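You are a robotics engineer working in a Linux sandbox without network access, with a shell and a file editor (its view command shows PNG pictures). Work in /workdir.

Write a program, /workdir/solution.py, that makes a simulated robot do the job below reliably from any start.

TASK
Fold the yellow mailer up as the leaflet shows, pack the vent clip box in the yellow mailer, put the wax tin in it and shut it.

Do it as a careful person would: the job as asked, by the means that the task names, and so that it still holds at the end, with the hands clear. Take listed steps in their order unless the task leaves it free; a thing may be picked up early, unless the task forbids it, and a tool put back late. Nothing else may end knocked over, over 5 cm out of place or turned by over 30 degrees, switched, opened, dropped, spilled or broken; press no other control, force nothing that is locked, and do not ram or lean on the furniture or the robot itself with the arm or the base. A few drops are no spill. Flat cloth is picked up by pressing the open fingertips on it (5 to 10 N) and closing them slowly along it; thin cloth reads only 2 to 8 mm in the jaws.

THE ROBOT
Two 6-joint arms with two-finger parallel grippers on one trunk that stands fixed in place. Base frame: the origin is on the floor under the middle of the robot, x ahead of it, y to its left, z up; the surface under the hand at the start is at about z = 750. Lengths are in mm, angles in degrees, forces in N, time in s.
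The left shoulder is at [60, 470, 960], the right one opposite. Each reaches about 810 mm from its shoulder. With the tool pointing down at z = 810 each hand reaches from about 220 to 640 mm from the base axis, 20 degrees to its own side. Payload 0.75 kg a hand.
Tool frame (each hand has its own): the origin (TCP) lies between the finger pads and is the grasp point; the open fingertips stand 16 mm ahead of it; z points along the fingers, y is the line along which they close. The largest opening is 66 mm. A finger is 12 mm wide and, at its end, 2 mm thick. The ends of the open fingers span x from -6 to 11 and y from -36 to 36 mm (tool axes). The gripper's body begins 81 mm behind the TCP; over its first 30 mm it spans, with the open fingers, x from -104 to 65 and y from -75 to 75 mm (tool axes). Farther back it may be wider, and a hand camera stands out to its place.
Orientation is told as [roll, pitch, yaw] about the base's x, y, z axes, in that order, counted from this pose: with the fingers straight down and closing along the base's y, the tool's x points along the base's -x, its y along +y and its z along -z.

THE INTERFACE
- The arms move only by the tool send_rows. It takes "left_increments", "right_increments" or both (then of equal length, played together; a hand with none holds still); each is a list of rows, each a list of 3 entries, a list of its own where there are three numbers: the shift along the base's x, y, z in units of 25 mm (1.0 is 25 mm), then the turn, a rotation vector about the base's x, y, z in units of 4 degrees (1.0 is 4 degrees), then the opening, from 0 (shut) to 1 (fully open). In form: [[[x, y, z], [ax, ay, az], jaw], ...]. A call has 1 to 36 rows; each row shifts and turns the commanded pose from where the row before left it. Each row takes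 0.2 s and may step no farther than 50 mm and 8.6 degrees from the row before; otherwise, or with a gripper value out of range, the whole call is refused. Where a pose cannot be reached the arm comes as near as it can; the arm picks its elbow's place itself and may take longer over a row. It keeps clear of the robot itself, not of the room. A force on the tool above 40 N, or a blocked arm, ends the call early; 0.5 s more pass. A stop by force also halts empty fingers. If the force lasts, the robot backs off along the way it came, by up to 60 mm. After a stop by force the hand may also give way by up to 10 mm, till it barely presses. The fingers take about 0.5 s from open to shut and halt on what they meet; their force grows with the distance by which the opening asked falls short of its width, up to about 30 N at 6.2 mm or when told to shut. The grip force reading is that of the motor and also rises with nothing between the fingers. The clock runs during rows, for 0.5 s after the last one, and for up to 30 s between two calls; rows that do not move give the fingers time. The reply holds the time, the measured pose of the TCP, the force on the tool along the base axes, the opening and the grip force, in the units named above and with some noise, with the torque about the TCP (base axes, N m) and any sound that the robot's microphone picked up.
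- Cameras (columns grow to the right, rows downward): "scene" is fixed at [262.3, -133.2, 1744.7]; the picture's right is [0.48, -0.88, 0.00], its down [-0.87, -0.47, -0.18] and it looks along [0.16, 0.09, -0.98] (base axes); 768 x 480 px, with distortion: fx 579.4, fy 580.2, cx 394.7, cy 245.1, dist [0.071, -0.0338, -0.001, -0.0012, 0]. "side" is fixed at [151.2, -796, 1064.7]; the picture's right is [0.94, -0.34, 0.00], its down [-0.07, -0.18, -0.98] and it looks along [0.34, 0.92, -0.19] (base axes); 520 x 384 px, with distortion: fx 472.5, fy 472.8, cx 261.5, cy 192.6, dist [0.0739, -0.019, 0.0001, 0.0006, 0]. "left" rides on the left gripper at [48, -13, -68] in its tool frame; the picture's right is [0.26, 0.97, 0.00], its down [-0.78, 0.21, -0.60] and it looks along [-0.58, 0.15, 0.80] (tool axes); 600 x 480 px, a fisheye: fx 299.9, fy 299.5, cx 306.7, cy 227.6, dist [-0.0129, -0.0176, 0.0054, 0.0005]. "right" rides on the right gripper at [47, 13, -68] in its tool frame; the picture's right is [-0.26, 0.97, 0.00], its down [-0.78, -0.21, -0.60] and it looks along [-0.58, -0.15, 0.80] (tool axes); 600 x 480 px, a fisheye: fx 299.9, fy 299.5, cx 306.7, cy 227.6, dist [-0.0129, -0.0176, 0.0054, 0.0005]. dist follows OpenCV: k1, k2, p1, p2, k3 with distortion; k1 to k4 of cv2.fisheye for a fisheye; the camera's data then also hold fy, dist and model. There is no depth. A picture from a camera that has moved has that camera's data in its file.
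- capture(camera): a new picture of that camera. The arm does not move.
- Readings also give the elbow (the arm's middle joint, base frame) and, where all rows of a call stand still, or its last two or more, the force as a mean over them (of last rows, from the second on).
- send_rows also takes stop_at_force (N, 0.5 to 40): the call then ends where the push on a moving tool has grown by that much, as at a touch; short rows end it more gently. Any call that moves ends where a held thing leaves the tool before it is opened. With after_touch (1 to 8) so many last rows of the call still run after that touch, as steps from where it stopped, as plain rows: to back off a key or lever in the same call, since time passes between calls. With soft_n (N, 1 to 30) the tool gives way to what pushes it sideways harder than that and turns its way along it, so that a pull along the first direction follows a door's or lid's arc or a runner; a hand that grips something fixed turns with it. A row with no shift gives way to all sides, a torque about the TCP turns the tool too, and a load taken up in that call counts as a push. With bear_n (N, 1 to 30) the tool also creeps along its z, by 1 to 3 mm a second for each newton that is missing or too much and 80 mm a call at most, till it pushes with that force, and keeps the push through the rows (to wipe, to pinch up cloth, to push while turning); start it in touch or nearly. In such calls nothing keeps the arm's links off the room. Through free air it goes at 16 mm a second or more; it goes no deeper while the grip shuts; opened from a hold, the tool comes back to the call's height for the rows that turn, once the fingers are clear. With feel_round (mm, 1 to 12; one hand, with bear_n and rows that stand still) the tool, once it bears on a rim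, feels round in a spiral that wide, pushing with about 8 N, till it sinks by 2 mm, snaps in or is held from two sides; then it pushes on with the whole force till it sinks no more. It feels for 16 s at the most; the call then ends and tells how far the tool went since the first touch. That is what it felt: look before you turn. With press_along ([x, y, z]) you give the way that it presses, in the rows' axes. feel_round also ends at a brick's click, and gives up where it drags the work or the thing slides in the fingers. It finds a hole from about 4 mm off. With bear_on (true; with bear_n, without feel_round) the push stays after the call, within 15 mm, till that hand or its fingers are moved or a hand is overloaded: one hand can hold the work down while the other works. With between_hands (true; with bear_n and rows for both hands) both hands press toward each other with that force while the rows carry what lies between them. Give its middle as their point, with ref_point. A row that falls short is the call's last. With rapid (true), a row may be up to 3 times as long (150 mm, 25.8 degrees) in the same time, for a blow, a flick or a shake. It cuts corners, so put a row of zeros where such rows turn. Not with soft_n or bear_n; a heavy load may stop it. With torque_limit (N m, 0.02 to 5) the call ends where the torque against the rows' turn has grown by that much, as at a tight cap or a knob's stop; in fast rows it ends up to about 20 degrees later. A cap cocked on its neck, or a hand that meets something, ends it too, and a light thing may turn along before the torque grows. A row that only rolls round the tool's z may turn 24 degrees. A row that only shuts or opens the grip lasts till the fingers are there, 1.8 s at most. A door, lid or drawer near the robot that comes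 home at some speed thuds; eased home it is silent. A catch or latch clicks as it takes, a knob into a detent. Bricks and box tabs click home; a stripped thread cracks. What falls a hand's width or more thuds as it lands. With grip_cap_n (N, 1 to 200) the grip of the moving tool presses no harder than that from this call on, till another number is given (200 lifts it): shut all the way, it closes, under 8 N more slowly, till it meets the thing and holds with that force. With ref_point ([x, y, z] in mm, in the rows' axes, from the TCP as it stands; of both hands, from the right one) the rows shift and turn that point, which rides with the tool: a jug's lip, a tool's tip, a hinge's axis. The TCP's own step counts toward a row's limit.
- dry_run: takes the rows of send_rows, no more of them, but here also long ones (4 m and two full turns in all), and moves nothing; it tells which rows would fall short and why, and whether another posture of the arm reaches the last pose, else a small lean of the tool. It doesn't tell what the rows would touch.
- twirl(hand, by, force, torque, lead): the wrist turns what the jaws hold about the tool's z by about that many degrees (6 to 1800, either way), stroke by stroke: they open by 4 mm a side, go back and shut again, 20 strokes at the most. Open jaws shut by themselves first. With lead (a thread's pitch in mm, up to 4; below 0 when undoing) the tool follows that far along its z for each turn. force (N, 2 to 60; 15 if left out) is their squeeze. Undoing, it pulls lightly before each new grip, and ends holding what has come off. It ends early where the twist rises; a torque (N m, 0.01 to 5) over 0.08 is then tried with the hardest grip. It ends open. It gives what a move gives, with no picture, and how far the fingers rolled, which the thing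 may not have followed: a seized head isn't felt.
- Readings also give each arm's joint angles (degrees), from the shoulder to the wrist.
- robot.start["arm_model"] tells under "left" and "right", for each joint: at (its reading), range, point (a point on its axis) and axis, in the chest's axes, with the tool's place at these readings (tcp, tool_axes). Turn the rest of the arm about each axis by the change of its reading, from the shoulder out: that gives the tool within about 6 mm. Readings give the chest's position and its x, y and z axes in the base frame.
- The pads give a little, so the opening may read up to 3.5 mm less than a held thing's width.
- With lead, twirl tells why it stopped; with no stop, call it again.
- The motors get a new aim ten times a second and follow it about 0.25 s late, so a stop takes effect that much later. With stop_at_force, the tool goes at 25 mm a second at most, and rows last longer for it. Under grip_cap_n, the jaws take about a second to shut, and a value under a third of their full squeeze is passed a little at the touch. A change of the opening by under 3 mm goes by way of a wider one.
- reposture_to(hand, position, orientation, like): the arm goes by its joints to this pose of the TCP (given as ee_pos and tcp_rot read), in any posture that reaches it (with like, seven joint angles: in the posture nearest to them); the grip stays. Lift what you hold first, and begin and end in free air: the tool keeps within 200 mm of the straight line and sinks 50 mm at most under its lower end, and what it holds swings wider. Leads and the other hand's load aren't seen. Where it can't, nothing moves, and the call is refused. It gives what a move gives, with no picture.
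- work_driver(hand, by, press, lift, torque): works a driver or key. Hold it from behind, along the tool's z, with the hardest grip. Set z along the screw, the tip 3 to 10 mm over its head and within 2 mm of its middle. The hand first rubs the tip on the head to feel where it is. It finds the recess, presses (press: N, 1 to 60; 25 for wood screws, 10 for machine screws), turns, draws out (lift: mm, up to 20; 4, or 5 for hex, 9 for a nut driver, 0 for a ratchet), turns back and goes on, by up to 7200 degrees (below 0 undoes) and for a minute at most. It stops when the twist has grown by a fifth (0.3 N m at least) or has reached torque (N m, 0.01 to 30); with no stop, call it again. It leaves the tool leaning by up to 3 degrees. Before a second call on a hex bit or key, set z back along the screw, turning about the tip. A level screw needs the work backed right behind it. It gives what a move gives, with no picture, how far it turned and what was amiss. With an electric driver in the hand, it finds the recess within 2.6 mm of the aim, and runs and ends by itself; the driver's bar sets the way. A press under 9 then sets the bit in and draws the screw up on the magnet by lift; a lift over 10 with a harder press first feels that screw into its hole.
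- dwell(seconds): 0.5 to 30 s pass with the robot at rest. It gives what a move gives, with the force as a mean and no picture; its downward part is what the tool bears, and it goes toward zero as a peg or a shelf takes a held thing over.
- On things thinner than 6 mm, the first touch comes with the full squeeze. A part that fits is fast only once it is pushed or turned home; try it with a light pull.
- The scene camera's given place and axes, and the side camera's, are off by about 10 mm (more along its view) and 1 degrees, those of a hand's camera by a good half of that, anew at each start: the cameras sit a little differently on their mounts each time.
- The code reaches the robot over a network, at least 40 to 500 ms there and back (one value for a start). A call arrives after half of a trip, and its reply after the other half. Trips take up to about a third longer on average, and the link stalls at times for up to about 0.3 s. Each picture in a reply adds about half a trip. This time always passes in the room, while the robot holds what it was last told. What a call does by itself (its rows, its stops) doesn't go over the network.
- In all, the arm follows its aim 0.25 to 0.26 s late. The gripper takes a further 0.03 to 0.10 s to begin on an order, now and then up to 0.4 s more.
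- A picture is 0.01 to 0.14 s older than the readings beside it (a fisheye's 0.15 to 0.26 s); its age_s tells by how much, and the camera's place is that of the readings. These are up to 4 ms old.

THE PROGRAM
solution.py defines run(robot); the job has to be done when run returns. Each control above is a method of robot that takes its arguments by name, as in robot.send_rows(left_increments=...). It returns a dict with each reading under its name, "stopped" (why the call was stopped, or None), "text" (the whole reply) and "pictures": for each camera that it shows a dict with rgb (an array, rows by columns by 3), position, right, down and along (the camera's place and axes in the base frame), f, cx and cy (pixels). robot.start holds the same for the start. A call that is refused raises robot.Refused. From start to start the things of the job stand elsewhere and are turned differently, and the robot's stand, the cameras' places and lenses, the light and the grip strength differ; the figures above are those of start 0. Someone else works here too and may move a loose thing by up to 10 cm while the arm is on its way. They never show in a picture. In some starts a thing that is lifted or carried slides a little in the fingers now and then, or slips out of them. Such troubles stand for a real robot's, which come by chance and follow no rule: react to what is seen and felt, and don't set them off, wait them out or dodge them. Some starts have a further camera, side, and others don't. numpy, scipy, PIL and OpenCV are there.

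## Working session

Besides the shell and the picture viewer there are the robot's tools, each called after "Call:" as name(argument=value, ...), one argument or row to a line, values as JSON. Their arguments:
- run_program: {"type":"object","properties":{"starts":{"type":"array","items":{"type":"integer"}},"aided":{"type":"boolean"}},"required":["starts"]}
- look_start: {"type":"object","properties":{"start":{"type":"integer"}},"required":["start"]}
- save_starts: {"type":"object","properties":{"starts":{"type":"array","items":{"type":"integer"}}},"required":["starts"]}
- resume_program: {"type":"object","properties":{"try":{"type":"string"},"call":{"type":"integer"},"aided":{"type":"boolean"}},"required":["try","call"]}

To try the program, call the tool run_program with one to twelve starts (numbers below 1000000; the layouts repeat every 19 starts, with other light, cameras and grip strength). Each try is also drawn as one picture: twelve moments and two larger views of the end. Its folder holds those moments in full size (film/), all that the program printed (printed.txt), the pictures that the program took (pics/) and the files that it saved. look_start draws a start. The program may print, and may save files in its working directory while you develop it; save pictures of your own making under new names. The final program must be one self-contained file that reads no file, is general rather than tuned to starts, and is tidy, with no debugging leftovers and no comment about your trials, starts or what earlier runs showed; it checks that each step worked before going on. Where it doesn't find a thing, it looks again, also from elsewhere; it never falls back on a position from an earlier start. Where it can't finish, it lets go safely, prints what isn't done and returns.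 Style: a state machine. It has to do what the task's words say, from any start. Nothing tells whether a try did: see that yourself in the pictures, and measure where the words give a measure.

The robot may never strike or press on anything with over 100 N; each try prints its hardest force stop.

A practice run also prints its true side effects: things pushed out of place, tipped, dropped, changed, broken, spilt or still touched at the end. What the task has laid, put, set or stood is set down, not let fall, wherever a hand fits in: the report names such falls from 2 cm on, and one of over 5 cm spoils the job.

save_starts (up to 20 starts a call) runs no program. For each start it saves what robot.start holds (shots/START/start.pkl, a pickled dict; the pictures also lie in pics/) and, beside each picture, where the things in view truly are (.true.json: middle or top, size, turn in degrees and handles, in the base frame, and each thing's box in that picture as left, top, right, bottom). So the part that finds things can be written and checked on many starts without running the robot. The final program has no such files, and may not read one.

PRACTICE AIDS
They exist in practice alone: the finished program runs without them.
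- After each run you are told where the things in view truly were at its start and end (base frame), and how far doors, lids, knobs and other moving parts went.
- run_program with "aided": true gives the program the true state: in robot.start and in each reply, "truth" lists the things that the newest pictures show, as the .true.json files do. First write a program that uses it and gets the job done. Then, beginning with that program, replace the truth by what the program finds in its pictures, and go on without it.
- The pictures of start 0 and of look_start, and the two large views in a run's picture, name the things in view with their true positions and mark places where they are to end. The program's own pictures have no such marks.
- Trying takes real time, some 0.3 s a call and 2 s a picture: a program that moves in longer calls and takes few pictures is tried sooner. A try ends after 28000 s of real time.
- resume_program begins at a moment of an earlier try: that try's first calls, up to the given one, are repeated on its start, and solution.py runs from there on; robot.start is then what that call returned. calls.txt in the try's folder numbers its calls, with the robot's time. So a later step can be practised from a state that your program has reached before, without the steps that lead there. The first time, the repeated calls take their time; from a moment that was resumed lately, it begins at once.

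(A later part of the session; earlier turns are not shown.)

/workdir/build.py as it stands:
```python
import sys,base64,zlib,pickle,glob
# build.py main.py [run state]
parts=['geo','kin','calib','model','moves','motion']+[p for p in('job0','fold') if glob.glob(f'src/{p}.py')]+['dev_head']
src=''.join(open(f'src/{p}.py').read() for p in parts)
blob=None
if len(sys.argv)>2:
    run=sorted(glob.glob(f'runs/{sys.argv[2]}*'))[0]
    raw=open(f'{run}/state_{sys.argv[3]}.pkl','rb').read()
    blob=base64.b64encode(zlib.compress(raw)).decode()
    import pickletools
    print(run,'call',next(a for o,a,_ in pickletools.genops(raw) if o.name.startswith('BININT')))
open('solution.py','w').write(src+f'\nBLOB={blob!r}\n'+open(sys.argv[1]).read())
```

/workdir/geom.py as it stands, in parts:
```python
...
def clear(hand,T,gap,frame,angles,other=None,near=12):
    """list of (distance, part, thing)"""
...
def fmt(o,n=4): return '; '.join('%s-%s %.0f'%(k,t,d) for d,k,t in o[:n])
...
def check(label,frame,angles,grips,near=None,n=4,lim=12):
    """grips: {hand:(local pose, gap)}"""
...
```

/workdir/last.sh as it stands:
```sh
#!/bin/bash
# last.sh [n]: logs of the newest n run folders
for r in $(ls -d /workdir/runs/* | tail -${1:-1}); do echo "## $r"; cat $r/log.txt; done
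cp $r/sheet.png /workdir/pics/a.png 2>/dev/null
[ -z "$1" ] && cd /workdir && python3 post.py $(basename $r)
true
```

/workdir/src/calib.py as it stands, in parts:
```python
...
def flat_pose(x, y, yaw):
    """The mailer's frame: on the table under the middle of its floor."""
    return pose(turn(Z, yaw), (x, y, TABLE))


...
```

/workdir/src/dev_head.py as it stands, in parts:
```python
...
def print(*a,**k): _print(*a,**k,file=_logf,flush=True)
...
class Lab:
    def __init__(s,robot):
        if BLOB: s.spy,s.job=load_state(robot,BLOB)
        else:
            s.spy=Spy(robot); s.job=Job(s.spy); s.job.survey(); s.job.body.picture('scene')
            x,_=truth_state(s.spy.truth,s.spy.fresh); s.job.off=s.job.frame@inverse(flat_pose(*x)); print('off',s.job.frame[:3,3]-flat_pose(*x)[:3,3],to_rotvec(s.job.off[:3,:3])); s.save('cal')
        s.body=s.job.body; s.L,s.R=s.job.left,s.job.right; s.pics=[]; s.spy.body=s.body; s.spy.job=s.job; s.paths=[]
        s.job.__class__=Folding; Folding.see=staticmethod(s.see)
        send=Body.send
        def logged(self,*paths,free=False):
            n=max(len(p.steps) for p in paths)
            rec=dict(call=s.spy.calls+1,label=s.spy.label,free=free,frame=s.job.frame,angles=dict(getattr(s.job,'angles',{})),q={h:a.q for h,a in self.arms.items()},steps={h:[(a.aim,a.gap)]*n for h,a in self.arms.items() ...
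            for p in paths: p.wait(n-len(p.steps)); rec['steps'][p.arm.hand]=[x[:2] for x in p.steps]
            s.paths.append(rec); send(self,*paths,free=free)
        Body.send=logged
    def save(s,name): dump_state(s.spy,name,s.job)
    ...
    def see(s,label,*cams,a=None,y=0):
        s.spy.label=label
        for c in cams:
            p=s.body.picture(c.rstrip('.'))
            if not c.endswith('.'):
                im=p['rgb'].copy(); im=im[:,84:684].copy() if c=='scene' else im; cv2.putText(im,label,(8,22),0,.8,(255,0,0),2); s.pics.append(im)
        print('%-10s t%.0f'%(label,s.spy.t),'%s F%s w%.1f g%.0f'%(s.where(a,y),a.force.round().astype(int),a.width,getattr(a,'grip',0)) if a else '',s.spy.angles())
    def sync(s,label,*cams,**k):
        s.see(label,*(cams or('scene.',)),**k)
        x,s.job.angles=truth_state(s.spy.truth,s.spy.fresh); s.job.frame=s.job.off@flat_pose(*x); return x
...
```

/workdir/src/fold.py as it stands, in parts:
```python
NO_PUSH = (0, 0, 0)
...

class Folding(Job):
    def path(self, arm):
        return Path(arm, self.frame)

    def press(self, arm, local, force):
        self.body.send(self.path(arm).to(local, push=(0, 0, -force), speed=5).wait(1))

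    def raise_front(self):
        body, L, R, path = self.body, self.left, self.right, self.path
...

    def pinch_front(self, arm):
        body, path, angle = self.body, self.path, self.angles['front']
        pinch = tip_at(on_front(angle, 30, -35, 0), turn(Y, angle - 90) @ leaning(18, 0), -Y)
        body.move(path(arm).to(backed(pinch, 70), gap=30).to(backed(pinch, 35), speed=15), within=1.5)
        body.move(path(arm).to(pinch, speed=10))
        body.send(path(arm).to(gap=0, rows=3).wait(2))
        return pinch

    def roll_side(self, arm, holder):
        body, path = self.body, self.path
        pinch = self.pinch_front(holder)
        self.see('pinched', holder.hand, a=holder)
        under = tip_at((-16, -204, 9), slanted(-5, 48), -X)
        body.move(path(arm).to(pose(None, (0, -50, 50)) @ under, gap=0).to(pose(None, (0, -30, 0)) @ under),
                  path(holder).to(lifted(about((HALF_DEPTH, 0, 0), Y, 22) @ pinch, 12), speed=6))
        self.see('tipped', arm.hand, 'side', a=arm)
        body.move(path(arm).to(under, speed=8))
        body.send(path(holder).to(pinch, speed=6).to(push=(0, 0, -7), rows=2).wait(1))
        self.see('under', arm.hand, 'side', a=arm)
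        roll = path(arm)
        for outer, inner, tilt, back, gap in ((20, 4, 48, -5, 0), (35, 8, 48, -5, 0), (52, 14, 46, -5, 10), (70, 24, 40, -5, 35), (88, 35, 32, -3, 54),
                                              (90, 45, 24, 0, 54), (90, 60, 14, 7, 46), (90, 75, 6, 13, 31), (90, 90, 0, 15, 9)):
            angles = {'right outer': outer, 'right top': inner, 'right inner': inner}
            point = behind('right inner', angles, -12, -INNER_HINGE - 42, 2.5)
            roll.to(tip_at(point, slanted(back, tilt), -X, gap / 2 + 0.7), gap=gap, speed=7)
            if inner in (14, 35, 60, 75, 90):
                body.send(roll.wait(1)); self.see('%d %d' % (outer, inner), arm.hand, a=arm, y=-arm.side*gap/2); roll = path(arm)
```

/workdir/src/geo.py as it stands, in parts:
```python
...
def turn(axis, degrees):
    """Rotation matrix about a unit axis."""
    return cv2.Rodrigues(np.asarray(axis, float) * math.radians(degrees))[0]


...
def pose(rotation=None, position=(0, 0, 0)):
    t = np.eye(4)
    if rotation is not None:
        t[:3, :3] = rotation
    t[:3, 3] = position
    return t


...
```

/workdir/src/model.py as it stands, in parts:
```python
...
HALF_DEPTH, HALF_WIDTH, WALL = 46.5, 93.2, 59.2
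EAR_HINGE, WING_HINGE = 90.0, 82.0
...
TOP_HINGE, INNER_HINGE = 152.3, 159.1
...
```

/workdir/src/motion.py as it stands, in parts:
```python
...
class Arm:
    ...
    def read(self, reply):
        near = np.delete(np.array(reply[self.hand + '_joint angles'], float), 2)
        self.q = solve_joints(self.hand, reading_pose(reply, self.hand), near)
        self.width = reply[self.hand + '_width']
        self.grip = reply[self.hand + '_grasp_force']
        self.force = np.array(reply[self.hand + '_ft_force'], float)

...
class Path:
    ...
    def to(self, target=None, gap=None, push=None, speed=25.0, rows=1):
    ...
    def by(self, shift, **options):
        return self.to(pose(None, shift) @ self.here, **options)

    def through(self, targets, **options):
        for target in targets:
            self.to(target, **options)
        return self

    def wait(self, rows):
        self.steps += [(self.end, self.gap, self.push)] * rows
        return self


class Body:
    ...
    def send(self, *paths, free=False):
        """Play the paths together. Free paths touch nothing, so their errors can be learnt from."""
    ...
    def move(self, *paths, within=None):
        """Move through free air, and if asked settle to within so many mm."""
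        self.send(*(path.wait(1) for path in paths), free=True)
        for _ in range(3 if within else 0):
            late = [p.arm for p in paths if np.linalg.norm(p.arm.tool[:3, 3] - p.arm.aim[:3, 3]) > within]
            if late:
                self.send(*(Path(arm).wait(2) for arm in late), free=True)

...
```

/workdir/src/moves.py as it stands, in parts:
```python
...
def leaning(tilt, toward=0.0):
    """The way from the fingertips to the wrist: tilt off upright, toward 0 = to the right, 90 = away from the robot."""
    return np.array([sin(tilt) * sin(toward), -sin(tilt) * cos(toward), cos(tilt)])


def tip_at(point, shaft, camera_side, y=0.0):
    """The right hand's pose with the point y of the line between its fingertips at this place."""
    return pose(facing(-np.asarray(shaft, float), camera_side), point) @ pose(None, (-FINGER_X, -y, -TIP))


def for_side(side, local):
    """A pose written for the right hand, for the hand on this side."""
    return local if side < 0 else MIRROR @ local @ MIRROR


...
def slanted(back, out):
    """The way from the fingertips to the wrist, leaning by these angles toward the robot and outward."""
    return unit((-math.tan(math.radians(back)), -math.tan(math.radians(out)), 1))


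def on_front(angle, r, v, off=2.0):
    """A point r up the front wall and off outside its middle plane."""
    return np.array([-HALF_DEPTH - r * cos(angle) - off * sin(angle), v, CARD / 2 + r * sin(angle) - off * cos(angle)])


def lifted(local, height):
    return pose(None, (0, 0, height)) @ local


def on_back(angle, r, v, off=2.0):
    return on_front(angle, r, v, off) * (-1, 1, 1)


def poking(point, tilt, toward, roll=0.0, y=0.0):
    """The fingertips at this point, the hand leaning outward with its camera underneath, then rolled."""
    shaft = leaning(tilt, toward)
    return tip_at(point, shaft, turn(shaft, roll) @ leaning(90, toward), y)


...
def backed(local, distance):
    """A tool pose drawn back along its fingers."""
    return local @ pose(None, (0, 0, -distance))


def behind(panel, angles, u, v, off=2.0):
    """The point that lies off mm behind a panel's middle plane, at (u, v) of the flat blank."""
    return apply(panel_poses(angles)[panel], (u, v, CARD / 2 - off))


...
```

Call:
resume_program(
  try="032_start14",
  call=180,
  aided=true,
)

```text
start 14: the program ran to its end; ended at 404 s after 15 calls; force stops 0; side effects: mailer left roll is still touched; picture: runs/033_start14/film.png
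truly, at the start (base frame, mm): yellow mailer middle [370.0, 50.0, 751.0], turned -90.0 degrees; vent clip box middle [470.0, 282.0, 758.0], turned 16.0 degrees; yellow mailer inside top [374.0, 50.0, 753.0], turned -90.0 degrees; wax tin middle [354.0, -222.0, 758.0], turned -72.0 degrees; yellow mailer left inner wall middle [370.0, 238.0, 751.0], turned to -0.0 degrees (shut 90.0, open 0.0); yellow mailer left wall top middle [370.0, 206.0, 751.0], turned to -0.0 degrees (shut 90.0, open 0.0); yellow mailer left outer wall middle [370.0, 173.0, 751.0], turned to -0.0 degrees (shut 90.0, open 0.0); yellow mailer left front ear middle [296.0, 160.0, 751.0], turned to -0.0 degrees (shut 90.0, open 0.0); yellow mailer left back ear middle [445.0, 160.0, 751.0], turned to 0.0 degrees (shut 90.0, open 0.0); yellow mailer right front ear middle [296.0, -60.0, 751.0], turned to -0.0 degrees (shut 90.0, open 0.0); yellow mailer right outer wall middle [370.0, -73.0, 751.0], turned to -0.0 degrees (shut 90.0, open 0.0); yellow mailer right wall top middle [370.0, -106.0, 751.0], turned to -0.0 degrees (shut 90.0, open 0.0); pivot cap middle [315.0, 415.0, 756.0], turned -90.0 degrees; yellow mailer right inner wall middle [370.0, -138.0, 751.0], turned to -0.0 degrees (shut 90.0, open 0.0); yellow mailer front wall middle [294.0, 50.0, 751.0], turned to 0.0 degrees (shut 90.0, open 0.0); yellow mailer left lid wing middle [520.0, 153.0, 751.0], turned to 0.0 degrees (shut 90.0, open 0.0)
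truly, at the end (base frame, mm): yellow mailer middle [379.0, -2.0, 757.0], turned -77.0 degrees; vent clip box middle [470.0, 282.0, 758.0], turned 16.0 degrees; yellow mailer inside top [383.0, -1.0, 758.0], turned -77.0 degrees; wax tin middle [353.0, -248.0, 758.0], turned -64.0 degrees; yellow mailer left wall top middle [357.0, 89.0, 810.0], turned to 89.6 degrees (shut 90.0, open 0.0); yellow mailer front wall middle [324.0, -14.0, 784.0], turned to 71.8 degrees (shut 90.0, open 0.0); yellow mailer left outer wall middle [357.0, 90.0, 781.0], turned to 89.2 degrees (shut 90.0, open 0.0); yellow mailer left inner wall middle [359.0, 83.0, 782.0], turned to 89.7 degrees (shut 90.0, open 0.0); yellow mailer left front ear middle [322.0, 79.0, 784.0], turned to 89.1 degrees (shut 90.0, open 0.0); yellow mailer left back ear middle [394.0, 96.0, 785.0], turned to 89.0 degrees (shut 90.0, open 0.0); yellow mailer left lid wing middle [434.0, 122.0, 848.0], turned to 1.1 degrees (shut 90.0, open 0.0); yellow mailer right front ear middle [364.0, -98.0, 794.0], turned to 84.5 degrees (shut 90.0, open 0.0); yellow mailer back wall middle [434.0, 12.0, 784.0], turned to 69.6 degrees (shut 90.0, open 0.0); yellow mailer lid middle [458.0, 22.0, 854.0], turned to 0.6 degrees (shut 90.0, open 0.0); yellow mailer right back ear middle [436.0, -81.0, 795.0], turned to 84.8 degrees (shut 90.0, open 0.0); yellow mailer right outer wall middle [407.0, -122.0, 763.0], turned to -0.1 degrees (shut 90.0, open 0.0)
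truly, parts that move: yellow mailer left inner wall turns from 90 (shut) to 0 (open) degrees: -0 at the start, -0 to 100.9 on the way, 89.7 at the end; yellow mailer left wall top turns from 90 (shut) to 0 (open) degrees: -0 at the start, -0 to 93 on the way, 89.6 at the end; yellow mailer left outer wall turns from 90 (shut) to 0 (open) degrees: -0 at the start, -0 to 90.3 on the way, 89.2 at the end; yellow mailer left front ear turns from 90 (shut) to 0 (open) degrees: -0 at the start, -0 to 90.7 on the way, 89.1 at the end; yellow mailer left back ear turns from 90 (shut) to 0 (open) degrees: 0 at the start, 0 to 89.9 on the way, 89 at the end; yellow mailer right front ear turns from 90 (shut) to 0 (open) degrees: -0 at the start, -0 to 84.6 on the way, 84.5 at the end; yellow mailer right outer wall turns from 90 (shut) to 0 (open) degrees: -0 at the start, -0.2 to 0.6 on the way, -0.1 at the end; yellow mailer right wall top turns from 90 (shut) to 0 (open) degrees: -0 at the start, -0.3 to -0 on the way, -0.3 at the end
```

```bash
cd /workdir; ./last.sh
```

```text
## /workdir/runs/033_start14
start      t0  M[350.3   2.   -1. ] F 72 B 70 LFE 89 LBE 89 LO 89 LT 90 LI 90 RFE 85 RBE 85
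ready      t387 [-75.7 -23.4  59.8] F[1 3 3] w66.0 g0 M[353.5   0.2   0.9] F 72 B 70 LFE 89 LBE 89 LO 90 LT 90 LI 90 RFE 85 RBE 85
at 80      t390 [-54.3 -27.4  50.8] F[ -8 -11   0] w66.1 g1 M[358.4  -1.    3.4   1.6  -1.1   0. ] F 72 B 70 LFE 89 LBE 89 LO 90 LT 90 LI 90 RFE 85 RBE 85
at 90      t393 [-39.9 -31.   52.9] F[ -8 -11   1] w66.1 g1 M[370.6  -3.1   9.5   5.5  -3.5   0. ] F 72 B 70 LFE 89 LBE 89 LO 90 LT 90 LI 90 RFE 85 RBE 85
at 94      t396 [-30.3 -32.2  54. ] F[-10 -10   0] w66.0 g1 M[378.7  -2.7  13.2   7.9  -5.    0.1] F 72 B 70 LFE 89 LBE 89 LO 89 LT 90 LI 90 RFE 85 RBE 85
free       t399  M[379.2  -2.7  13.2   6.3  -4.    0. ] F 72 B 70 LFE 89 LBE 89 LO 89 LT 90 LI 90 RFE 84 RBE 85
free       t403  M[378.8  -2.4  13.4   5.2  -3.3  -0.1] F 72 B 70 LFE 89 LBE 89 LO 89 LT 90 LI 90 RFE 84 RBE 85
  ~182 start l: f+-left top 5@2/4; f--left top 5@2/4; f+-left outer 5@2/4  
  ~184 start r: f+-front 1@2/11  
  ~190 at 90 r: d405-other d405 2@0/4  
  ~192 at 94 r: f+-front -3@2/7  
```

```bash
cd /workdir; python3 - <<'EOF'
s=open('src/fold.py').read()
s=s[:s.index("    def pinch_front")]+'''    def pinch_front(self, arm):
        body, path, angle = self.body, self.path, self.angles['front']
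        pinch = pinching(angle)
        body.move(path(arm).to(backed(pinch, 75), gap=30).to(backed(pinch, 38), speed=15), within=1.5)
        body.move(path(arm).to(pinch, speed=10))
        body.send(path(arm).to(gap=0, rows=3).wait(1).to(push=(0, 0, -5)).through([pinching(a) for a in np.linspace(angle, 91, 5)]))

    def square_back(self, arm):
        body, path, angle = self.body, self.path, self.angles['back']

        def at(angle, off=3):
            return poking(on_back(angle, 50, -70, off), 55, 42 - (angle - 70) / 4, -20)

        body.move(path(arm).to(pose(None, (10, -90, 15)) @ at(angle, 14), gap=0).to(at(angle, 14), speed=15))
        body.send(path(arm).to(at(angle)).to(at(93), push=(-2.5, 0, 0), speed=5).wait(3))
        self.see('squared', arm.hand, a=arm)
        body.move(path(arm).to(at(78, 10), push=NO_PUSH, speed=5).by((0, -90, 15)))

    def roll_side(self, arm, holder):
        body, path = self.body, self.path
        under = tip_at((-12, -202, 9), slanted(-5, 48), -X)
        body.move(path(arm).to(pose(None, (0, -50, 50)) @ under, gap=0).to(pose(None, (0, -32, 0)) @ under),
                  path(holder).to(push=NO_PUSH).to(lifted(pinching(98), 34), speed=6))
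        self.see('lifted', 'side', a=arm)
        body.move(path(arm).to(under, speed=8))
        body.send(path(holder).to(pinching(91), speed=6).to(push=(0, 0, -7), rows=2).wait(1))
        self.see('under', arm.hand, a=arm)
        roll = path(arm)
        for outer, inner, s, tilt, back, gap in ((20, 4, 42, 48, -5, 0), (35, 8, 42, 48, -5, 0), (52, 14, 42, 46, -5, 10), (70, 24, 42, 40, -5, 35), (84, 36, 42, 32, -3, 54),
                                              (88, 47, 42, 24, 0, 54), (90, 60, 43, 14, 7, 48), (90, 72, 46, 6, 12, 40)):
            angles = {'right outer': outer, 'right top': inner, 'right inner': inner}
            point = behind('right inner', angles, -10, -INNER_HINGE - s, 2.5)
            roll.to(tip_at(point, slanted(back, tilt), -X, gap / 2 + 0.7), gap=gap, speed=7)
            if inner in (36, 72):
                body.send(roll.wait(1)); self.see('%d %d' % (outer, inner), arm.hand, a=arm, y=-arm.side*gap/2); roll = path(arm)

        def astride(z, v=-89):
            return tip_at((-8, v, z), slanted(12, 0), -X)

        body.send(path(arm).to(astride(17, -79), gap=40, speed=4).to(astride(23), gap=12, rows=8).wait(2))
        self.see('in', arm.hand, a=arm)
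        body.send(path(arm).to(gap=6).wait(2).to(astride(18), push=(0, 0, -18), rows=5).wait(2))
        self.see('down', arm.hand, a=arm)
        body.move(path(arm).to(astride(23), push=NO_PUSH, rows=3).to(gap=30, rows=2).to(astride(80), speed=12))
'''
s=s.replace('''class Folding(Job):''','''def pinching(angle):
    """The front wall, standing at this angle, between the fingers."""
    return tip_at(on_front(angle, 30, -35, 0), turn(Y, angle - 90) @ leaning(18, 0), -Y)


class Folding(Job):''')
open('src/fold.py','w').write(s)
EOF
cat > exp21.py <<'EOF'
def main(lab,body,L,R):
    job=lab.job; path=job.path; lab.sync('start','left.')
    body.move(path(L).by((0,-40,20)), path(R).by((0,0,30),push=NO_PUSH,speed=8).by((-40,20,90)))
    job.pinch_front(R); lab.sync('pinched','left',a=R)
    job.square_back(L); lab.sync('free','left')
    job.roll_side(L,R)
    lab.sync('rolled','left','side')
    lab.save('roll1')
EOF
python3 build.py exp21.py 027 ears
```

```text
runs/027_start14 call 126
```

Call:
resume_program(
  try="027_start14",
  call=126,
  aided=true,
)

```text
start 14: the program ran to its end; ended at 358 s after 28 calls; force stops 0; side effects: mailer front is still touched; picture: runs/034_start14/film.png
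truly, at the start (base frame, mm): yellow mailer middle [370.0, 50.0, 751.0], turned -90.0 degrees; vent clip box middle [470.0, 282.0, 758.0], turned 16.0 degrees; yellow mailer inside top [374.0, 50.0, 753.0], turned -90.0 degrees; wax tin middle [354.0, -222.0, 758.0], turned -72.0 degrees; yellow mailer left inner wall middle [370.0, 238.0, 751.0], turned to -0.0 degrees (shut 90.0, open 0.0); yellow mailer left wall top middle [370.0, 206.0, 751.0], turned to -0.0 degrees (shut 90.0, open 0.0); yellow mailer left outer wall middle [370.0, 173.0, 751.0], turned to -0.0 degrees (shut 90.0, open 0.0); yellow mailer left front ear middle [296.0, 160.0, 751.0], turned to -0.0 degrees (shut 90.0, open 0.0); yellow mailer left back ear middle [445.0, 160.0, 751.0], turned to 0.0 degrees (shut 90.0, open 0.0); yellow mailer right front ear middle [296.0, -60.0, 751.0], turned to -0.0 degrees (shut 90.0, open 0.0); yellow mailer right outer wall middle [370.0, -73.0, 751.0], turned to -0.0 degrees (shut 90.0, open 0.0); yellow mailer right wall top middle [370.0, -106.0, 751.0], turned to -0.0 degrees (shut 90.0, open 0.0); pivot cap middle [315.0, 415.0, 756.0], turned -90.0 degrees; yellow mailer right inner wall middle [370.0, -138.0, 751.0], turned to -0.0 degrees (shut 90.0, open 0.0); yellow mailer front wall middle [294.0, 50.0, 751.0], turned to 0.0 degrees (shut 90.0, open 0.0); yellow mailer left lid wing middle [520.0, 153.0, 751.0], turned to 0.0 degrees (shut 90.0, open 0.0)
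truly, at the end (base frame, mm): yellow mailer middle [353.0, 6.0, 756.0], turned -90.0 degrees; vent clip box middle [470.0, 282.0, 758.0], turned 16.0 degrees; yellow mailer inside top [357.0, 6.0, 757.0], turned -90.0 degrees; wax tin middle [353.0, -246.0, 758.0], turned -65.0 degrees; yellow mailer left wall top middle [356.0, 95.0, 817.0], turned to 75.9 degrees (shut 90.0, open 0.0); yellow mailer front wall middle [307.0, 5.0, 787.0], turned to 87.4 degrees (shut 90.0, open 0.0); yellow mailer left front ear middle [326.0, 96.0, 787.0], turned to 89.4 degrees (shut 90.0, open 0.0); yellow mailer left inner wall middle [354.0, 92.0, 789.0], turned to 103.2 degrees (shut 90.0, open 0.0); yellow mailer left outer wall middle [354.0, 99.0, 787.0], turned to 89.7 degrees (shut 90.0, open 0.0); yellow mailer right front ear middle [327.0, -86.0, 784.0], turned to 84.6 degrees (shut 90.0, open 0.0); yellow mailer left back ear middle [390.0, 96.0, 788.0], turned to 89.3 degrees (shut 90.0, open 0.0); yellow mailer left lid wing middle [434.0, 108.0, 852.0], turned to 1.4 degrees (shut 90.0, open 0.0); yellow mailer right back ear middle [391.0, -86.0, 785.0], turned to 84.9 degrees (shut 90.0, open 0.0); yellow mailer right outer wall middle [354.0, -117.0, 754.0], turned to 0.7 degrees (shut 90.0, open 0.0); yellow mailer back wall middle [410.0, 6.0, 781.0], turned to 72.4 degrees (shut 90.0, open 0.0); yellow mailer right wall top middle [354.0, -150.0, 754.0], turned to -0.3 degrees (shut 90.0, open 0.0)
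truly, parts that move: yellow mailer left inner wall turns from 90 (shut) to 0 (open) degrees: -0 at the start, -0 to 108.1 on the way, 103.2 at the end; yellow mailer left wall top turns from 90 (shut) to 0 (open) degrees: -0 at the start, -0.3 to 86.6 on the way, 75.9 at the end; yellow mailer left outer wall turns from 90 (shut) to 0 (open) degrees: -0 at the start, -0 to 90.5 on the way, 89.7 at the end; yellow mailer left front ear turns from 90 (shut) to 0 (open) degrees: -0 at the start, -0 to 90.1 on the way, 89.4 at the end; yellow mailer left back ear turns from 90 (shut) to 0 (open) degrees: 0 at the start, 0 to 90.2 on the way, 89.3 at the end; yellow mailer right front ear turns from 90 (shut) to 0 (open) degrees: -0 at the start, -0 to 84.6 on the way, 84.6 at the end; yellow mailer right outer wall turns from 90 (shut) to 0 (open) degrees: -0 at the start, -0 to 0.7 on the way, 0.7 at the end; yellow mailer right wall top turns from 90 (shut) to 0 (open) degrees: -0 at the start, -1.1 to -0 on the way, -0.3 at the end
```

```bash
cd /workdir; ./last.sh
```

```text
## /workdir/runs/034_start14
start      t0  M[347.8   6.5  -0.3] F? 72 B? 71 LFE 87 LBE 86 RFE 85 RBE 85
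pinched    t310 [-46.2 -35.5  30.3] F[-5 -6  6] w1.8 g33 M[348.4   5.    0.1] F 91 B 71 LFE 87 LBE 86 RFE 85 RBE 85
squared    t318 [45.1 70.9 50.9] F[13 -5  1] w0.0 g26 M[348.3   5.6   0.4] F 92 B 93 LFE 87 LBE 86 RFE 85 RBE 85
free       t322  M[348.4   5.7   0.3] F 91 B 79 LFE 87 LBE 86 RFE 85 RBE 85
lifted     t328 [-13.9 236.    9.1] F[-5  2  5] w0.0 g26 M[344.7   4.2  -0.2  18.8   0.2  23. ] F 75 B 74 LFE 87 LBE 86 RFE 85 RBE 85
under      t334 [ -7.4 207.3   8.7] F[-2  5  4] w0.0 g26 M[352.5   0.5   0.3] F 91 B 74 LFE 87 LBE 86 LO 4 LT 5 LI 5 RFE 85 RBE 85
84 36      t341 [-12.3  54.6  85.4] F[-7  8  3] w53.6 g0 M[352.6   0.6   0.4] F 91 B 74 LFE 90 LBE 90 LO 90 LT 41 LI 17 RFE 85 RBE 85
90 72      t345 [-12.7  50.   29.7] F[-4  6  3] w40.3 g0 M[352.5  -0.1   0.2] F 91 B 73 LFE 89 LBE 89 LO 89 LT 87 LI 52 RFE 85 RBE 85
   ! 148 stopped in row 13 (left hand): the held thing left the tool; the commanded pose is now the measured one
in         t349 [-11.3  83.3  24.1] F[-3  4 -1] w11.9 g0 M[353.1  -0.    0. ] F 91 B 72 LFE 89 LBE 89 LO 90 LT 70 LI 108 RFE 85 RBE 85
down       t353 [-11.3  83.4  23.6] F[-3  2 29] w8.4 g23 M[353.1  -0.3  -0.1] F 91 B 72 LFE 89 LBE 89 LO 90 LT 73 LI 107 RFE 85 RBE 85
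rolled     t356  M[352.5   6.1   0.4   4.2   0.9   3.1] F 88 B 72 LFE 89 LBE 89 LO 90 LT 76 LI 103 RFE 85 RBE 85
== state roll1 call 154
  ~134 pinched l: f--left wing 0@12/15; f-b-left wing 1@12/15  
  ~137 squared l: f-b-left wing -13@2/10; f--left wing -11@2/10; d405-tuck -10@0/10  
  ~139 free r: f+-front -3@4/22; f--front -1@2/22  
  ~141 lifted l: f--left inner 4@2/5; f+-left inner 4@2/5  
  ~146 84 36 l: rail-other d405 -6@6/10  
  ~152 down l: rail-other d405 -16@8/11; d405-lid -4@0/11; d405-tuck -3@2/11  
```

View /workdir/pics/a.png

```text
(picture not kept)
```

```bash
cd /workdir; cat > d7.py <<'EOF'
exec(open('geom.py').read())
F=flat_pose(347,0,0); N={'right':np.array([35,30,120,80,35,-100.])}
import sys
pv,pl=float(sys.argv[1]),float(sys.argv[2])
def pinching(a): return tip_at(on_front(a,30,pv,0),turn(Y,a-90)@leaning(pl,0),-Y)
P=for_side(1,pinching(91))
def roller(a,b,s,tilt,back,gap,u=-10,off=2.5):
    ang={'right outer':a,'right top':b,'right inner':b}
    p=behind('right inner',ang,u,-INNER_HINGE-s,off); sh=slanted(back,tilt)
    return tip_at(p,sh,-X,gap/2+.7),ang
for B in (80,88):
  A={'front':91,'back':B,'left front ear':86,'left back ear':86,'right front ear':90,'right back ear':90}
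  print('B',B)
  check('pinch',F,A,{'left':(P,3)},{},n=4)
  for a,b,s,tilt,back,gap in((20,4,42,48,-5,0),(52,14,42,46,0,10),(70,24,42,42,4,35),(84,36,42,36,8,54),(88,47,42,28,12,54),(90,60,43,18,17,48),(90,72,46,10,21,40)):
    T,ang=roller(a,b,s,tilt,back,gap)
    check('%d %d'%(a,b),F,{**A,**ang},{'right':(T,gap)},N,n=4)
    o=[x for x in clear('right',F@T,gap,flat_pose(2000,0,0),{},('left',F@P,3),25) if 'other' in x[2]]
    if o: print('     ',fmt(o,2))
  for z,v,gap,out in((17,-79,40,3),(23,-89,12,0),(50,-89,30,4),(80,-89,30,10)):
    T=tip_at((-4,v,z),slanted(22,out),-X); ang={'right outer':90,'right top':80,'right inner':100 if gap<40 else 70}
    check('astr %d'%z,F,{**A,**ang},{'right':(T,gap)},N,n=4)
    o=[x for x in clear('right',F@T,gap,flat_pose(2000,0,0),{},('left',F@P,3),25) if 'other' in x[2]]
    if o: print('     ',fmt(o,2))
EOF
python3 d7.py -42 28
```

```text
B 80
pinch     l q[ 53  30 106  40  27 -70] | f+-front[-75  42] -0; f--front[-75  42] -0
20 4      r q[ 22  26 128  82  46 -51] | f+-right inner[ -14 -206] -3; f--right inner[ -18 -216] -1
52 14     r q[ 31  17 126  78  39 -34] | f+-right inner[ -16 -202] 0; f--right inner[ -20 -194] 6
70 24     r q[ 39  18 121  74  30 -23] | f+-right inner[ -16 -202] 0; f--right inner[ -22 -174] 9
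84 36     r q[ 46  22 116  63  21  -8] | f+-right inner[ -16 -200] 0; f--right outer[ -16 -144] 1; f--right top[   2 -152] 5; f--right front ear[ -97 -118] 7
88 47     r q[ 51  24 113  31  17  26] | f+-right inner[ -14 -200] -0; f--right outer[  -8 -132] 0; f--right front ear[ -84 -120] 3; f--right top[   8 -152] 10
90 60     r q[ 57  27 109 -11  21  69] | f+-right inner[ -14 -202] -1; f--right outer[ -12 -120] -0; f--right front ear[ -72 -120] 2; d405-tuck[207 -77] 10
      rail-other d405 22
90 72     r q[ 60  30 106 -29  28  86] | f+-right inner[ -14 -206] -1; f--right outer[ -12 -108] 2; f--right front ear[ -60 -124] 4; f+-front[-105  -66] 5
      rail-other d405 24
astr 17   r q[ 62  34 100 -31  37  86] | f+-right inner[  -8 -212] -1; f--right outer[  -6 -102] 3; f+-front[-105  -62] 5; f--right front ear[ -52 -126] 6
astr 23   r q[ 62  33 100 -31  40  84] | f--right outer[  -2 -114] 0; f+-right inner[  -2 -200] 2; f--right front ear[ -64 -132] 3; f--right top[   2 -152] 3
astr 50   r q[ 61  28 103 -28  38  82] | f--right outer[  -8 -130] 8; f+-right inner[  12 -176] 10; f--right top[  11 -152] 10; f--right front ear[ -82 -128] 10
      rail-other d405 12
astr 80   r q[ 59  22 106 -25  34  79] | f--right outer[ -14 -152] 12
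      rail-other d405 23
B 88
pinch     l q[ 53  30 106  40  27 -70] | f+-front[-75  42] -0; f--front[-75  42] -0
20 4      r q[ 22  26 128 -98 -46 129] | f+-right inner[ -14 -206] -3; f--right inner[ -18 -216] -1
52 14     r q[  31   17  126 -102  -39  146] | f+-right inner[ -16 -202] 0; f--right inner[ -20 -194] 6
70 24     r q[  39   18  121 -106  -30  157] | f+-right inner[ -16 -202] 0; f--right inner[ -22 -174] 9
84 36     r q[  46   22  116 -117  -21  172] | f+-right inner[ -16 -200] 0; f--right outer[ -16 -144] 1; f--right top[   2 -152] 5; f--right front ear[ -97 -118] 7
88 47     r q[  51   24  113 -149  -17  206] !! | f+-right inner[ -14 -200] -0; f--right outer[  -8 -132] 0; f--right front ear[ -84 -120] 3; f--right back ear[  88 -132] 10
90 60     r q[  57   27  109 -191  -21  249] !! | f+-right inner[ -14 -202] -1; f--right outer[ -12 -120] -0; f--right front ear[ -72 -120] 2; d405-tuck[199 -77] 9
      rail-other d405 22
90 72     r q[  60   30  106 -209  -28  266] !! | f+-right inner[ -14 -206] -1; d405-tuck[200 -77] 1; f--right outer[ -12 -108] 2; d405-lid[195 -82] 4
      rail-other d405 24
astr 17   r q[  62   34  100 -211  -37  266] !! | d405-tuck[199 -71] -6; d405-lid[195 -82] -3; f+-right inner[  -8 -212] -1; d405-right wing[189 -82] 3
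astr 23   r q[  62   33  100 -211  -40  264] !! | d405-tuck[204 -77] -6; f--right outer[  -2 -114] 0; f+-right inner[  -2 -200] 2; d405-lid[195 -64] 2
astr 50   r q[  61   28  103 -208  -38  262] !! | d405-tuck[229 -77] -2; f--right outer[  -8 -130] 8; f+-right inner[  12 -176] 10; f--right top[  11 -152] 10
      rail-other d405 12
astr 80   r q[  59   22  106 -205  -34  259] !! | f--right outer[ -14 -152] 12
      rail-other d405 23
```

```bash
cd /workdir; python3 - <<'EOF'
s=open('src/fold.py').read()
s=s.replace("on_front(angle, 30, -35, 0), turn(Y, angle - 90) @ leaning(18, 0), -Y)","on_front(angle, 30, -42, 0), turn(Y, angle - 90) @ leaning(28, 0), -Y)")
s=s.replace("lifted(pinching(98), 34)","lifted(pinching(73), 32)")
s=s.replace("""((20, 4, 42, 48, -5, 0), (35, 8, 42, 48, -5, 0), (52, 14, 42, 46, -5, 10), (70, 24, 42, 40, -5, 35), (84, 36, 42, 32, -3, 54),
                                              (88, 47, 42, 24, 0, 54), (90, 60, 43, 14, 7, 48), (90, 72, 46, 6, 12, 40))""",
"""((20, 4, 42, 48, -5, 0), (35, 8, 42, 48, -3, 0), (52, 14, 42, 46, 0, 10), (70, 24, 42, 42, 4, 35), (84, 36, 42, 36, 9, 54),
                                              (88, 47, 42, 28, 14, 54), (90, 60, 43, 18, 19, 48), (90, 72, 46, 10, 24, 40))""")
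s=s.replace("behind('right inner', angles, -10, -INNER_HINGE - s, 2.5)","behind('right inner', angles, -10 + inner / 8, -INNER_HINGE - s, 2.5)")
s=s.replace("""def astride(z, v=-89):
            return tip_at((-8, v, z), slanted(12, 0), -X)""","""def astride(z, v=-89, out=0):
            return tip_at((10 - z / 2, v, z), slanted(26, out), -X)""")
s=s.replace("astride(17, -79)","astride(17, -79, 3)").replace(".to(astride(80), speed=12))",".to(astride(50, -89, 6), speed=12).to(astride(80, -91, 14), speed=12))")
s=s.replace("on_back(angle, 50, -70, off), 55,","on_back(angle, 46, -72, off), 60,")
s=s.replace("""        self.see('down', arm.hand, a=arm)
""","""        self.see('down', arm.hand, a=arm); self.save('down')
""")
open('src/fold.py','w').write(s)
s=open('src/dev_head.py').read()
s=s.replace("Folding.see=staticmethod(s.see)","Folding.see=staticmethod(s.see); Folding.save=staticmethod(s.save); Folding.sync=staticmethod(s.sync)")
open('src/dev_head.py','w').write(s)
EOF
python3 build.py exp21.py 027 ears
```

```text
runs/027_start14 call 126
```

Call:
resume_program(
  try="027_start14",
  call=126,
  aided=true,
)

```text
start 14: the program ran to its end; ended at 359 s after 28 calls; force stops 0; side effects: mailer front is still touched; picture: runs/035_start14/film.png
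truly, at the start (base frame, mm): yellow mailer middle [370.0, 50.0, 751.0], turned -90.0 degrees; vent clip box middle [470.0, 282.0, 758.0], turned 16.0 degrees; yellow mailer inside top [374.0, 50.0, 753.0], turned -90.0 degrees; wax tin middle [354.0, -222.0, 758.0], turned -72.0 degrees; yellow mailer left inner wall middle [370.0, 238.0, 751.0], turned to -0.0 degrees (shut 90.0, open 0.0); yellow mailer left wall top middle [370.0, 206.0, 751.0], turned to -0.0 degrees (shut 90.0, open 0.0); yellow mailer left outer wall middle [370.0, 173.0, 751.0], turned to -0.0 degrees (shut 90.0, open 0.0); yellow mailer left front ear middle [296.0, 160.0, 751.0], turned to -0.0 degrees (shut 90.0, open 0.0); yellow mailer left back ear middle [445.0, 160.0, 751.0], turned to 0.0 degrees (shut 90.0, open 0.0); yellow mailer right front ear middle [296.0, -60.0, 751.0], turned to -0.0 degrees (shut 90.0, open 0.0); yellow mailer right outer wall middle [370.0, -73.0, 751.0], turned to -0.0 degrees (shut 90.0, open 0.0); yellow mailer right wall top middle [370.0, -106.0, 751.0], turned to -0.0 degrees (shut 90.0, open 0.0); pivot cap middle [315.0, 415.0, 756.0], turned -90.0 degrees; yellow mailer right inner wall middle [370.0, -138.0, 751.0], turned to -0.0 degrees (shut 90.0, open 0.0); yellow mailer front wall middle [294.0, 50.0, 751.0], turned to 0.0 degrees (shut 90.0, open 0.0); yellow mailer left lid wing middle [520.0, 153.0, 751.0], turned to 0.0 degrees (shut 90.0, open 0.0)
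truly, at the end (base frame, mm): yellow mailer middle [352.0, -2.0, 751.0], turned -90.0 degrees; vent clip box middle [470.0, 282.0, 758.0], turned 16.0 degrees; yellow mailer inside top [356.0, -2.0, 753.0], turned -90.0 degrees; wax tin middle [352.0, -250.0, 758.0], turned -63.0 degrees; yellow mailer front wall middle [306.0, -3.0, 781.0], turned to 91.1 degrees (shut 90.0, open 0.0); yellow mailer left wall top middle [351.0, 88.0, 812.0], turned to 73.4 degrees (shut 90.0, open 0.0); yellow mailer right front ear middle [327.0, -94.0, 779.0], turned to 84.6 degrees (shut 90.0, open 0.0); yellow mailer left front ear middle [326.0, 87.0, 779.0], turned to 89.4 degrees (shut 90.0, open 0.0); yellow mailer left inner wall middle [351.0, 84.0, 784.0], turned to 105.6 degrees (shut 90.0, open 0.0); yellow mailer left outer wall middle [351.0, 91.0, 781.0], turned to 89.7 degrees (shut 90.0, open 0.0); yellow mailer left back ear middle [386.0, 88.0, 784.0], turned to 89.4 degrees (shut 90.0, open 0.0); yellow mailer right back ear middle [388.0, -94.0, 784.0], turned to 84.8 degrees (shut 90.0, open 0.0); yellow mailer right outer wall middle [353.0, -125.0, 752.0], turned to 0.5 degrees (shut 90.0, open 0.0); yellow mailer left lid wing middle [425.0, 101.0, 851.0], turned to 1.2 degrees (shut 90.0, open 0.0); yellow mailer back wall middle [407.0, -2.0, 780.0], turned to 74.1 degrees (shut 90.0, open 0.0); yellow mailer right wall top middle [353.0, -158.0, 752.0], turned to 1.0 degrees (shut 90.0, open 0.0)
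truly, parts that move: yellow mailer left inner wall turns from 90 (shut) to 0 (open) degrees: -0 at the start, -0 to 109.8 on the way, 105.6 at the end; yellow mailer left wall top turns from 90 (shut) to 0 (open) degrees: -0 at the start, -0.3 to 76.7 on the way, 73.4 at the end; yellow mailer left outer wall turns from 90 (shut) to 0 (open) degrees: -0 at the start, -0.3 to 90.5 on the way, 89.7 at the end; yellow mailer left front ear turns from 90 (shut) to 0 (open) degrees: -0 at the start, -0 to 90.2 on the way, 89.4 at the end; yellow mailer left back ear turns from 90 (shut) to 0 (open) degrees: 0 at the start, 0 to 90.2 on the way, 89.4 at the end; yellow mailer right front ear turns from 90 (shut) to 0 (open) degrees: -0 at the start, -0 to 84.6 on the way, 84.6 at the end; yellow mailer right outer wall turns from 90 (shut) to 0 (open) degrees: -0 at the start, -0 to 5.4 on the way, 0.5 at the end; yellow mailer right wall top turns from 90 (shut) to 0 (open) degrees: -0 at the start, -1.1 to 2.5 on the way, 1 at the end
```

```bash
cd /workdir; ./last.sh
```

```text
## /workdir/runs/035_start14
start      t0  M[347.8   6.5  -0.3] F? 72 B? 71 LFE 87 LBE 86 RFE 85 RBE 85
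pinched    t311 [-44.7 -41.3  31.9] F[-3 -3  7] w1.9 g33 M[350.1   3.    0.3] F 90 B 70 LFE 87 LBE 86 RFE 85 RBE 85
squared    t318 [45.8 72.7 47.5] F[12 -6  0] w0.0 g25 M[349.8   2.9   0.3] F 92 B 93 LFE 87 LBE 86 RFE 85 RBE 85
free       t322  M[350.1   2.9   0.3] F 91 B 79 LFE? 87 LBE 86 RFE 85 RBE 85
lifted     t328 [-12.9 235.7   7.9] F[-6  2  4] w0.0 g26 M[349.7  -1.6   0.4  25.1   0.2  10.6] F 63 B 76 LFE 87 LBE? 86 RFE 85 RBE 85
under      t333 [ -8.9 202.7   8.5] F[-3  5  3] w0.0 g26 M[351.5  -4.6   0.3] F 91 B 75 LFE 87 LBE 86 LO 7 LT 5 LI 4 RFE 85 RBE 85 RO 5 RT 2
84 36      t341 [-8.1 54.6 85.8] F[-6  8  4] w53.8 g0 M[351.9  -4.    0.1] F 91 B 75 LFE 90 LBE 90 LO 90 LT 43 LI 13 RFE 85 RBE 85 RO 5 RT? 2
90 72      t344 [-4.  51.2 29.7] F[-4  6  3] w40.1 g0 M[352.1  -4.    0.1] F 91 B 75 LFE 89 LBE 89 LO 88 LT 77 LI 66 RFE 85 RBE 85 RT? 2
in         t348 [-5.1 83.8 24.4] F[ 3 -6 -7] w11.5 g1 M[352.3  -3.    0.2] F 91 B 74 LFE 89 LBE 89 LO 90 LT 69 LI 110 RFE 85 RBE 85
down       t353 [-5.2 83.2 23. ] F[-7  7 30] w8.3 g18 M[351.8  -2.6   0.5] F 91 B 74 LFE 90 LBE 90 LO 90 LT 73 LI 107 RFE 85 RBE 85
== state down call 151
rolled     t357  M[352.   -2.4   0.5] F 91 B 74 LFE 89 LBE 89 LO 90 LT 73 LI 106 RFE 85 RBE 85
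== state roll1 call 154
  ~129 start r:   q5=9
  ~130 start r:   q5=9
  ~131 start r:   q5=6
  ~132 start r:   q5=6
  ~134 pinched l: f-b-left wing 4@12/15; f--left wing 4@12/15  
  ~137 squared l: f-b-left wing -13@0/9; f--left wing -9@2/9; f--back -5@2/9  
  ~139 free r: f--front -5@2/22; f+-front 2@2/22  q5=11
  ~141 lifted l: f+-left inner 4@2/5; f--left inner 4@2/5  
  ~152 down l: f+-left front ear -2@2/12; f+-left back ear 3@2/12; f--left front ear 4@2/12  
```

```bash
cd /workdir; python3 - <<'EOF'
s=open('src/fold.py').read()
a=s.index("def pinching"); b=s.index("class Folding(Job):")
s=s[:a]+'''def pinching(angle):
    """The front wall, standing at this angle, between the fingers."""
    return tip_at(on_front(angle, 30, -35, 0), turn(Y, angle - 90) @ leaning(18, 0), -Y)


def on_ears(wall, ear):
    """Pose and gap with which the fingers lie across the top edges of both ears."""
    u, v, z = behind('right back ear', {'back': wall, 'right back ear': ear}, HALF_DEPTH + 46.2, -EAR_HINGE - 34, 0)
    return poking((0, v, z), 66, 0) @ pose(None, (-8, 0, 15)), 2 * (u - 7.5)


'''+s[b:]
s=s[:s.index("    def pinch_front")]+'''    def pinch_front(self, arm):
        body, path, pinch = self.body, self.path, pinching(self.angles['front'])
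        body.move(path(arm).to(backed(pinch, 75), gap=30).to(backed(pinch, 38), speed=15), within=1.5)
        body.move(path(arm).to(pinch, speed=10))
        body.send(path(arm).to(gap=0, rows=3).wait(2))

    def get_under_flap(self, arm, holder):
        body, path, pinch = self.body, self.path, pinching(self.angles['front'])
        under = tip_at((-12, -202, 9), slanted(-5, 48), -X)
        body.move(path(arm).to(pose(None, (0, -50, 50)) @ under, gap=0).to(pose(None, (0, -32, 0)) @ under),
                  path(holder).to(lifted(pinch, 34), speed=6))
        self.see('lifted', 'side', a=arm)
        body.move(path(arm).to(under, speed=8))
        body.send(path(holder).to(pinch, speed=6).wait(1))
        self.see('under', arm.hand+'.', a=arm)

    def clamp_ears(self, arm):
        body, path, angles = self.body, self.path, self.angles
        wall = (angles['front'] + angles['back']) / 2
        ear = (angles[arm.hand + ' front ear'] + angles[arm.hand + ' back ear']) / 2
        place, gap = on_ears(wall, ear)
        body.move(path(arm).to(lifted(place, 50), gap=gap).to(lifted(place, 10), speed=12), within=1.5)
        self.see('over', arm.hand, a=arm)
        clamp = path(arm).to(place, speed=4).to(push=(0, 0, -6), rows=2)
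        for t in np.linspace(0.1, 1, 10):
            place, gap = on_ears(wall + (94 - wall) * t, ear + (104 - ear) * t)
            clamp.to(place, gap=gap, push=(0, 0, -6 - 6 * t))
        body.send(clamp.wait(2))
        self.see('clamped', arm.hand, 'side', a=arm)

    def roll_side(self, arm):
        body, path = self.body, self.path
        roll = path(arm)
        for outer, inner, s, tilt, back, gap in ((20, 4, 42, 48, -5, 0), (35, 8, 42, 48, -3, 0), (52, 14, 42, 46, 0, 10), (70, 24, 42, 42, 4, 35), (84, 36, 42, 36, 9, 54),
                                              (88, 47, 42, 28, 14, 54), (90, 60, 43, 18, 21, 48), (90, 72, 46, 10, 27, 40)):
            angles = {'right outer': outer, 'right top': inner, 'right inner': inner}
            point = behind('right inner', angles, -10 + inner / 8, -INNER_HINGE - s, 2.5)
            roll.to(tip_at(point, slanted(back, tilt), -X, gap / 2 + 0.7), gap=gap, speed=7)
            if inner in (14, 36, 72):
                body.send(roll.wait(1)); self.see('%d %d' % (outer, inner), arm.hand, a=arm, y=-arm.side*gap/2); roll = path(arm)

        def astride(z, v=-89, out=0):
            return tip_at((12 - z / 2, v, z), slanted(29, out), -X)

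        body.send(path(arm).to(astride(17, -79, 3), gap=40, speed=4).to(astride(23), gap=12, rows=8).wait(2))
        self.see('in', arm.hand, a=arm)
        body.send(path(arm).to(gap=6).wait(2).to(astride(18), push=(0, 0, -18), rows=5).wait(2))
        self.see('down', arm.hand, a=arm); self.save('down')
        body.move(path(arm).to(astride(23), push=NO_PUSH, rows=3).to(gap=30, rows=2).to(astride(50, -89, 6), speed=12).to(astride(80, -91, 14), speed=12))
'''
open('src/fold.py','w').write(s)
EOF
cat > d8.py <<'EOF'
exec(open('geom.py').read()); exec(open('src/fold.py').read().split('class Folding')[0])
F=flat_pose(347,0,0)
for w,e in((72,85),(82,95),(92,104)):
    A={'front':w,'back':w,'left front ear':86,'left back ear':86,'right front ear':e,'right back ear':e}
    T,g=on_ears(w,e); print(g); check('ears',F,A,{'right':(T,g)},{'right':np.array([35,30,120,80,35,-100.])},n=6,lim=25)
EOF
python3 d8.py
cat > exp21.py <<'EOF'
def main(lab,body,L,R):
    job=lab.job; path=job.path; lab.sync('start','left.')
    body.move(path(L).by((0,-40,20)), path(R).by((0,0,30),push=NO_PUSH,speed=8).by((-40,20,90)))
    job.pinch_front(R); job.get_under_flap(L,R)
    body.move(path(R).to(gap=30,rows=2).to(backed(path(R).here,70),speed=15).by((0,-70,20)))
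    lab.sync('free','right.','left.'); lab.save('under')
    job.clamp_ears(R)
    job.roll_side(L)
    lab.sync('rolled','left','side')
    lab.save('roll1')
EOF
python3 build.py exp21.py 027 ears
```

```text
42.127423060164205
ears      r q[  35   35  120  112   54 -155] | f+-right front ear[ -92 -124] -1; f--right back ear[  92 -124] -1; rail-right wing[ 172 -132] 19; f-b-right wing[ 131 -119] 20; cube-right inner[ -44 -163] 23; f--right wing[ 147 -132] 24
23.77760814435652
ears      r q[  35   36  119  113   54 -155] | f+-right front ear[ -92 -124] -1; f--right back ear[  92 -124] -1; rail-right wing[ 171 -132] 10; f--right wing[ 168 -132] 13; f-b-right wing[ 129 -116] 15; f+-right back ear[  70 -132] 19
8.835370417836714
ears      r q[  36   38  118  113   54 -155] | f--right back ear[  92 -124] -1; f+-right front ear[ -92 -124] -1; rail-right wing[ 168 -132] 4; f--right wing[ 153 -120] 4; f-b-right wing[ 163 -132] 7; f+-right back ear[  83 -132] 8
runs/027_start14 call 126
```

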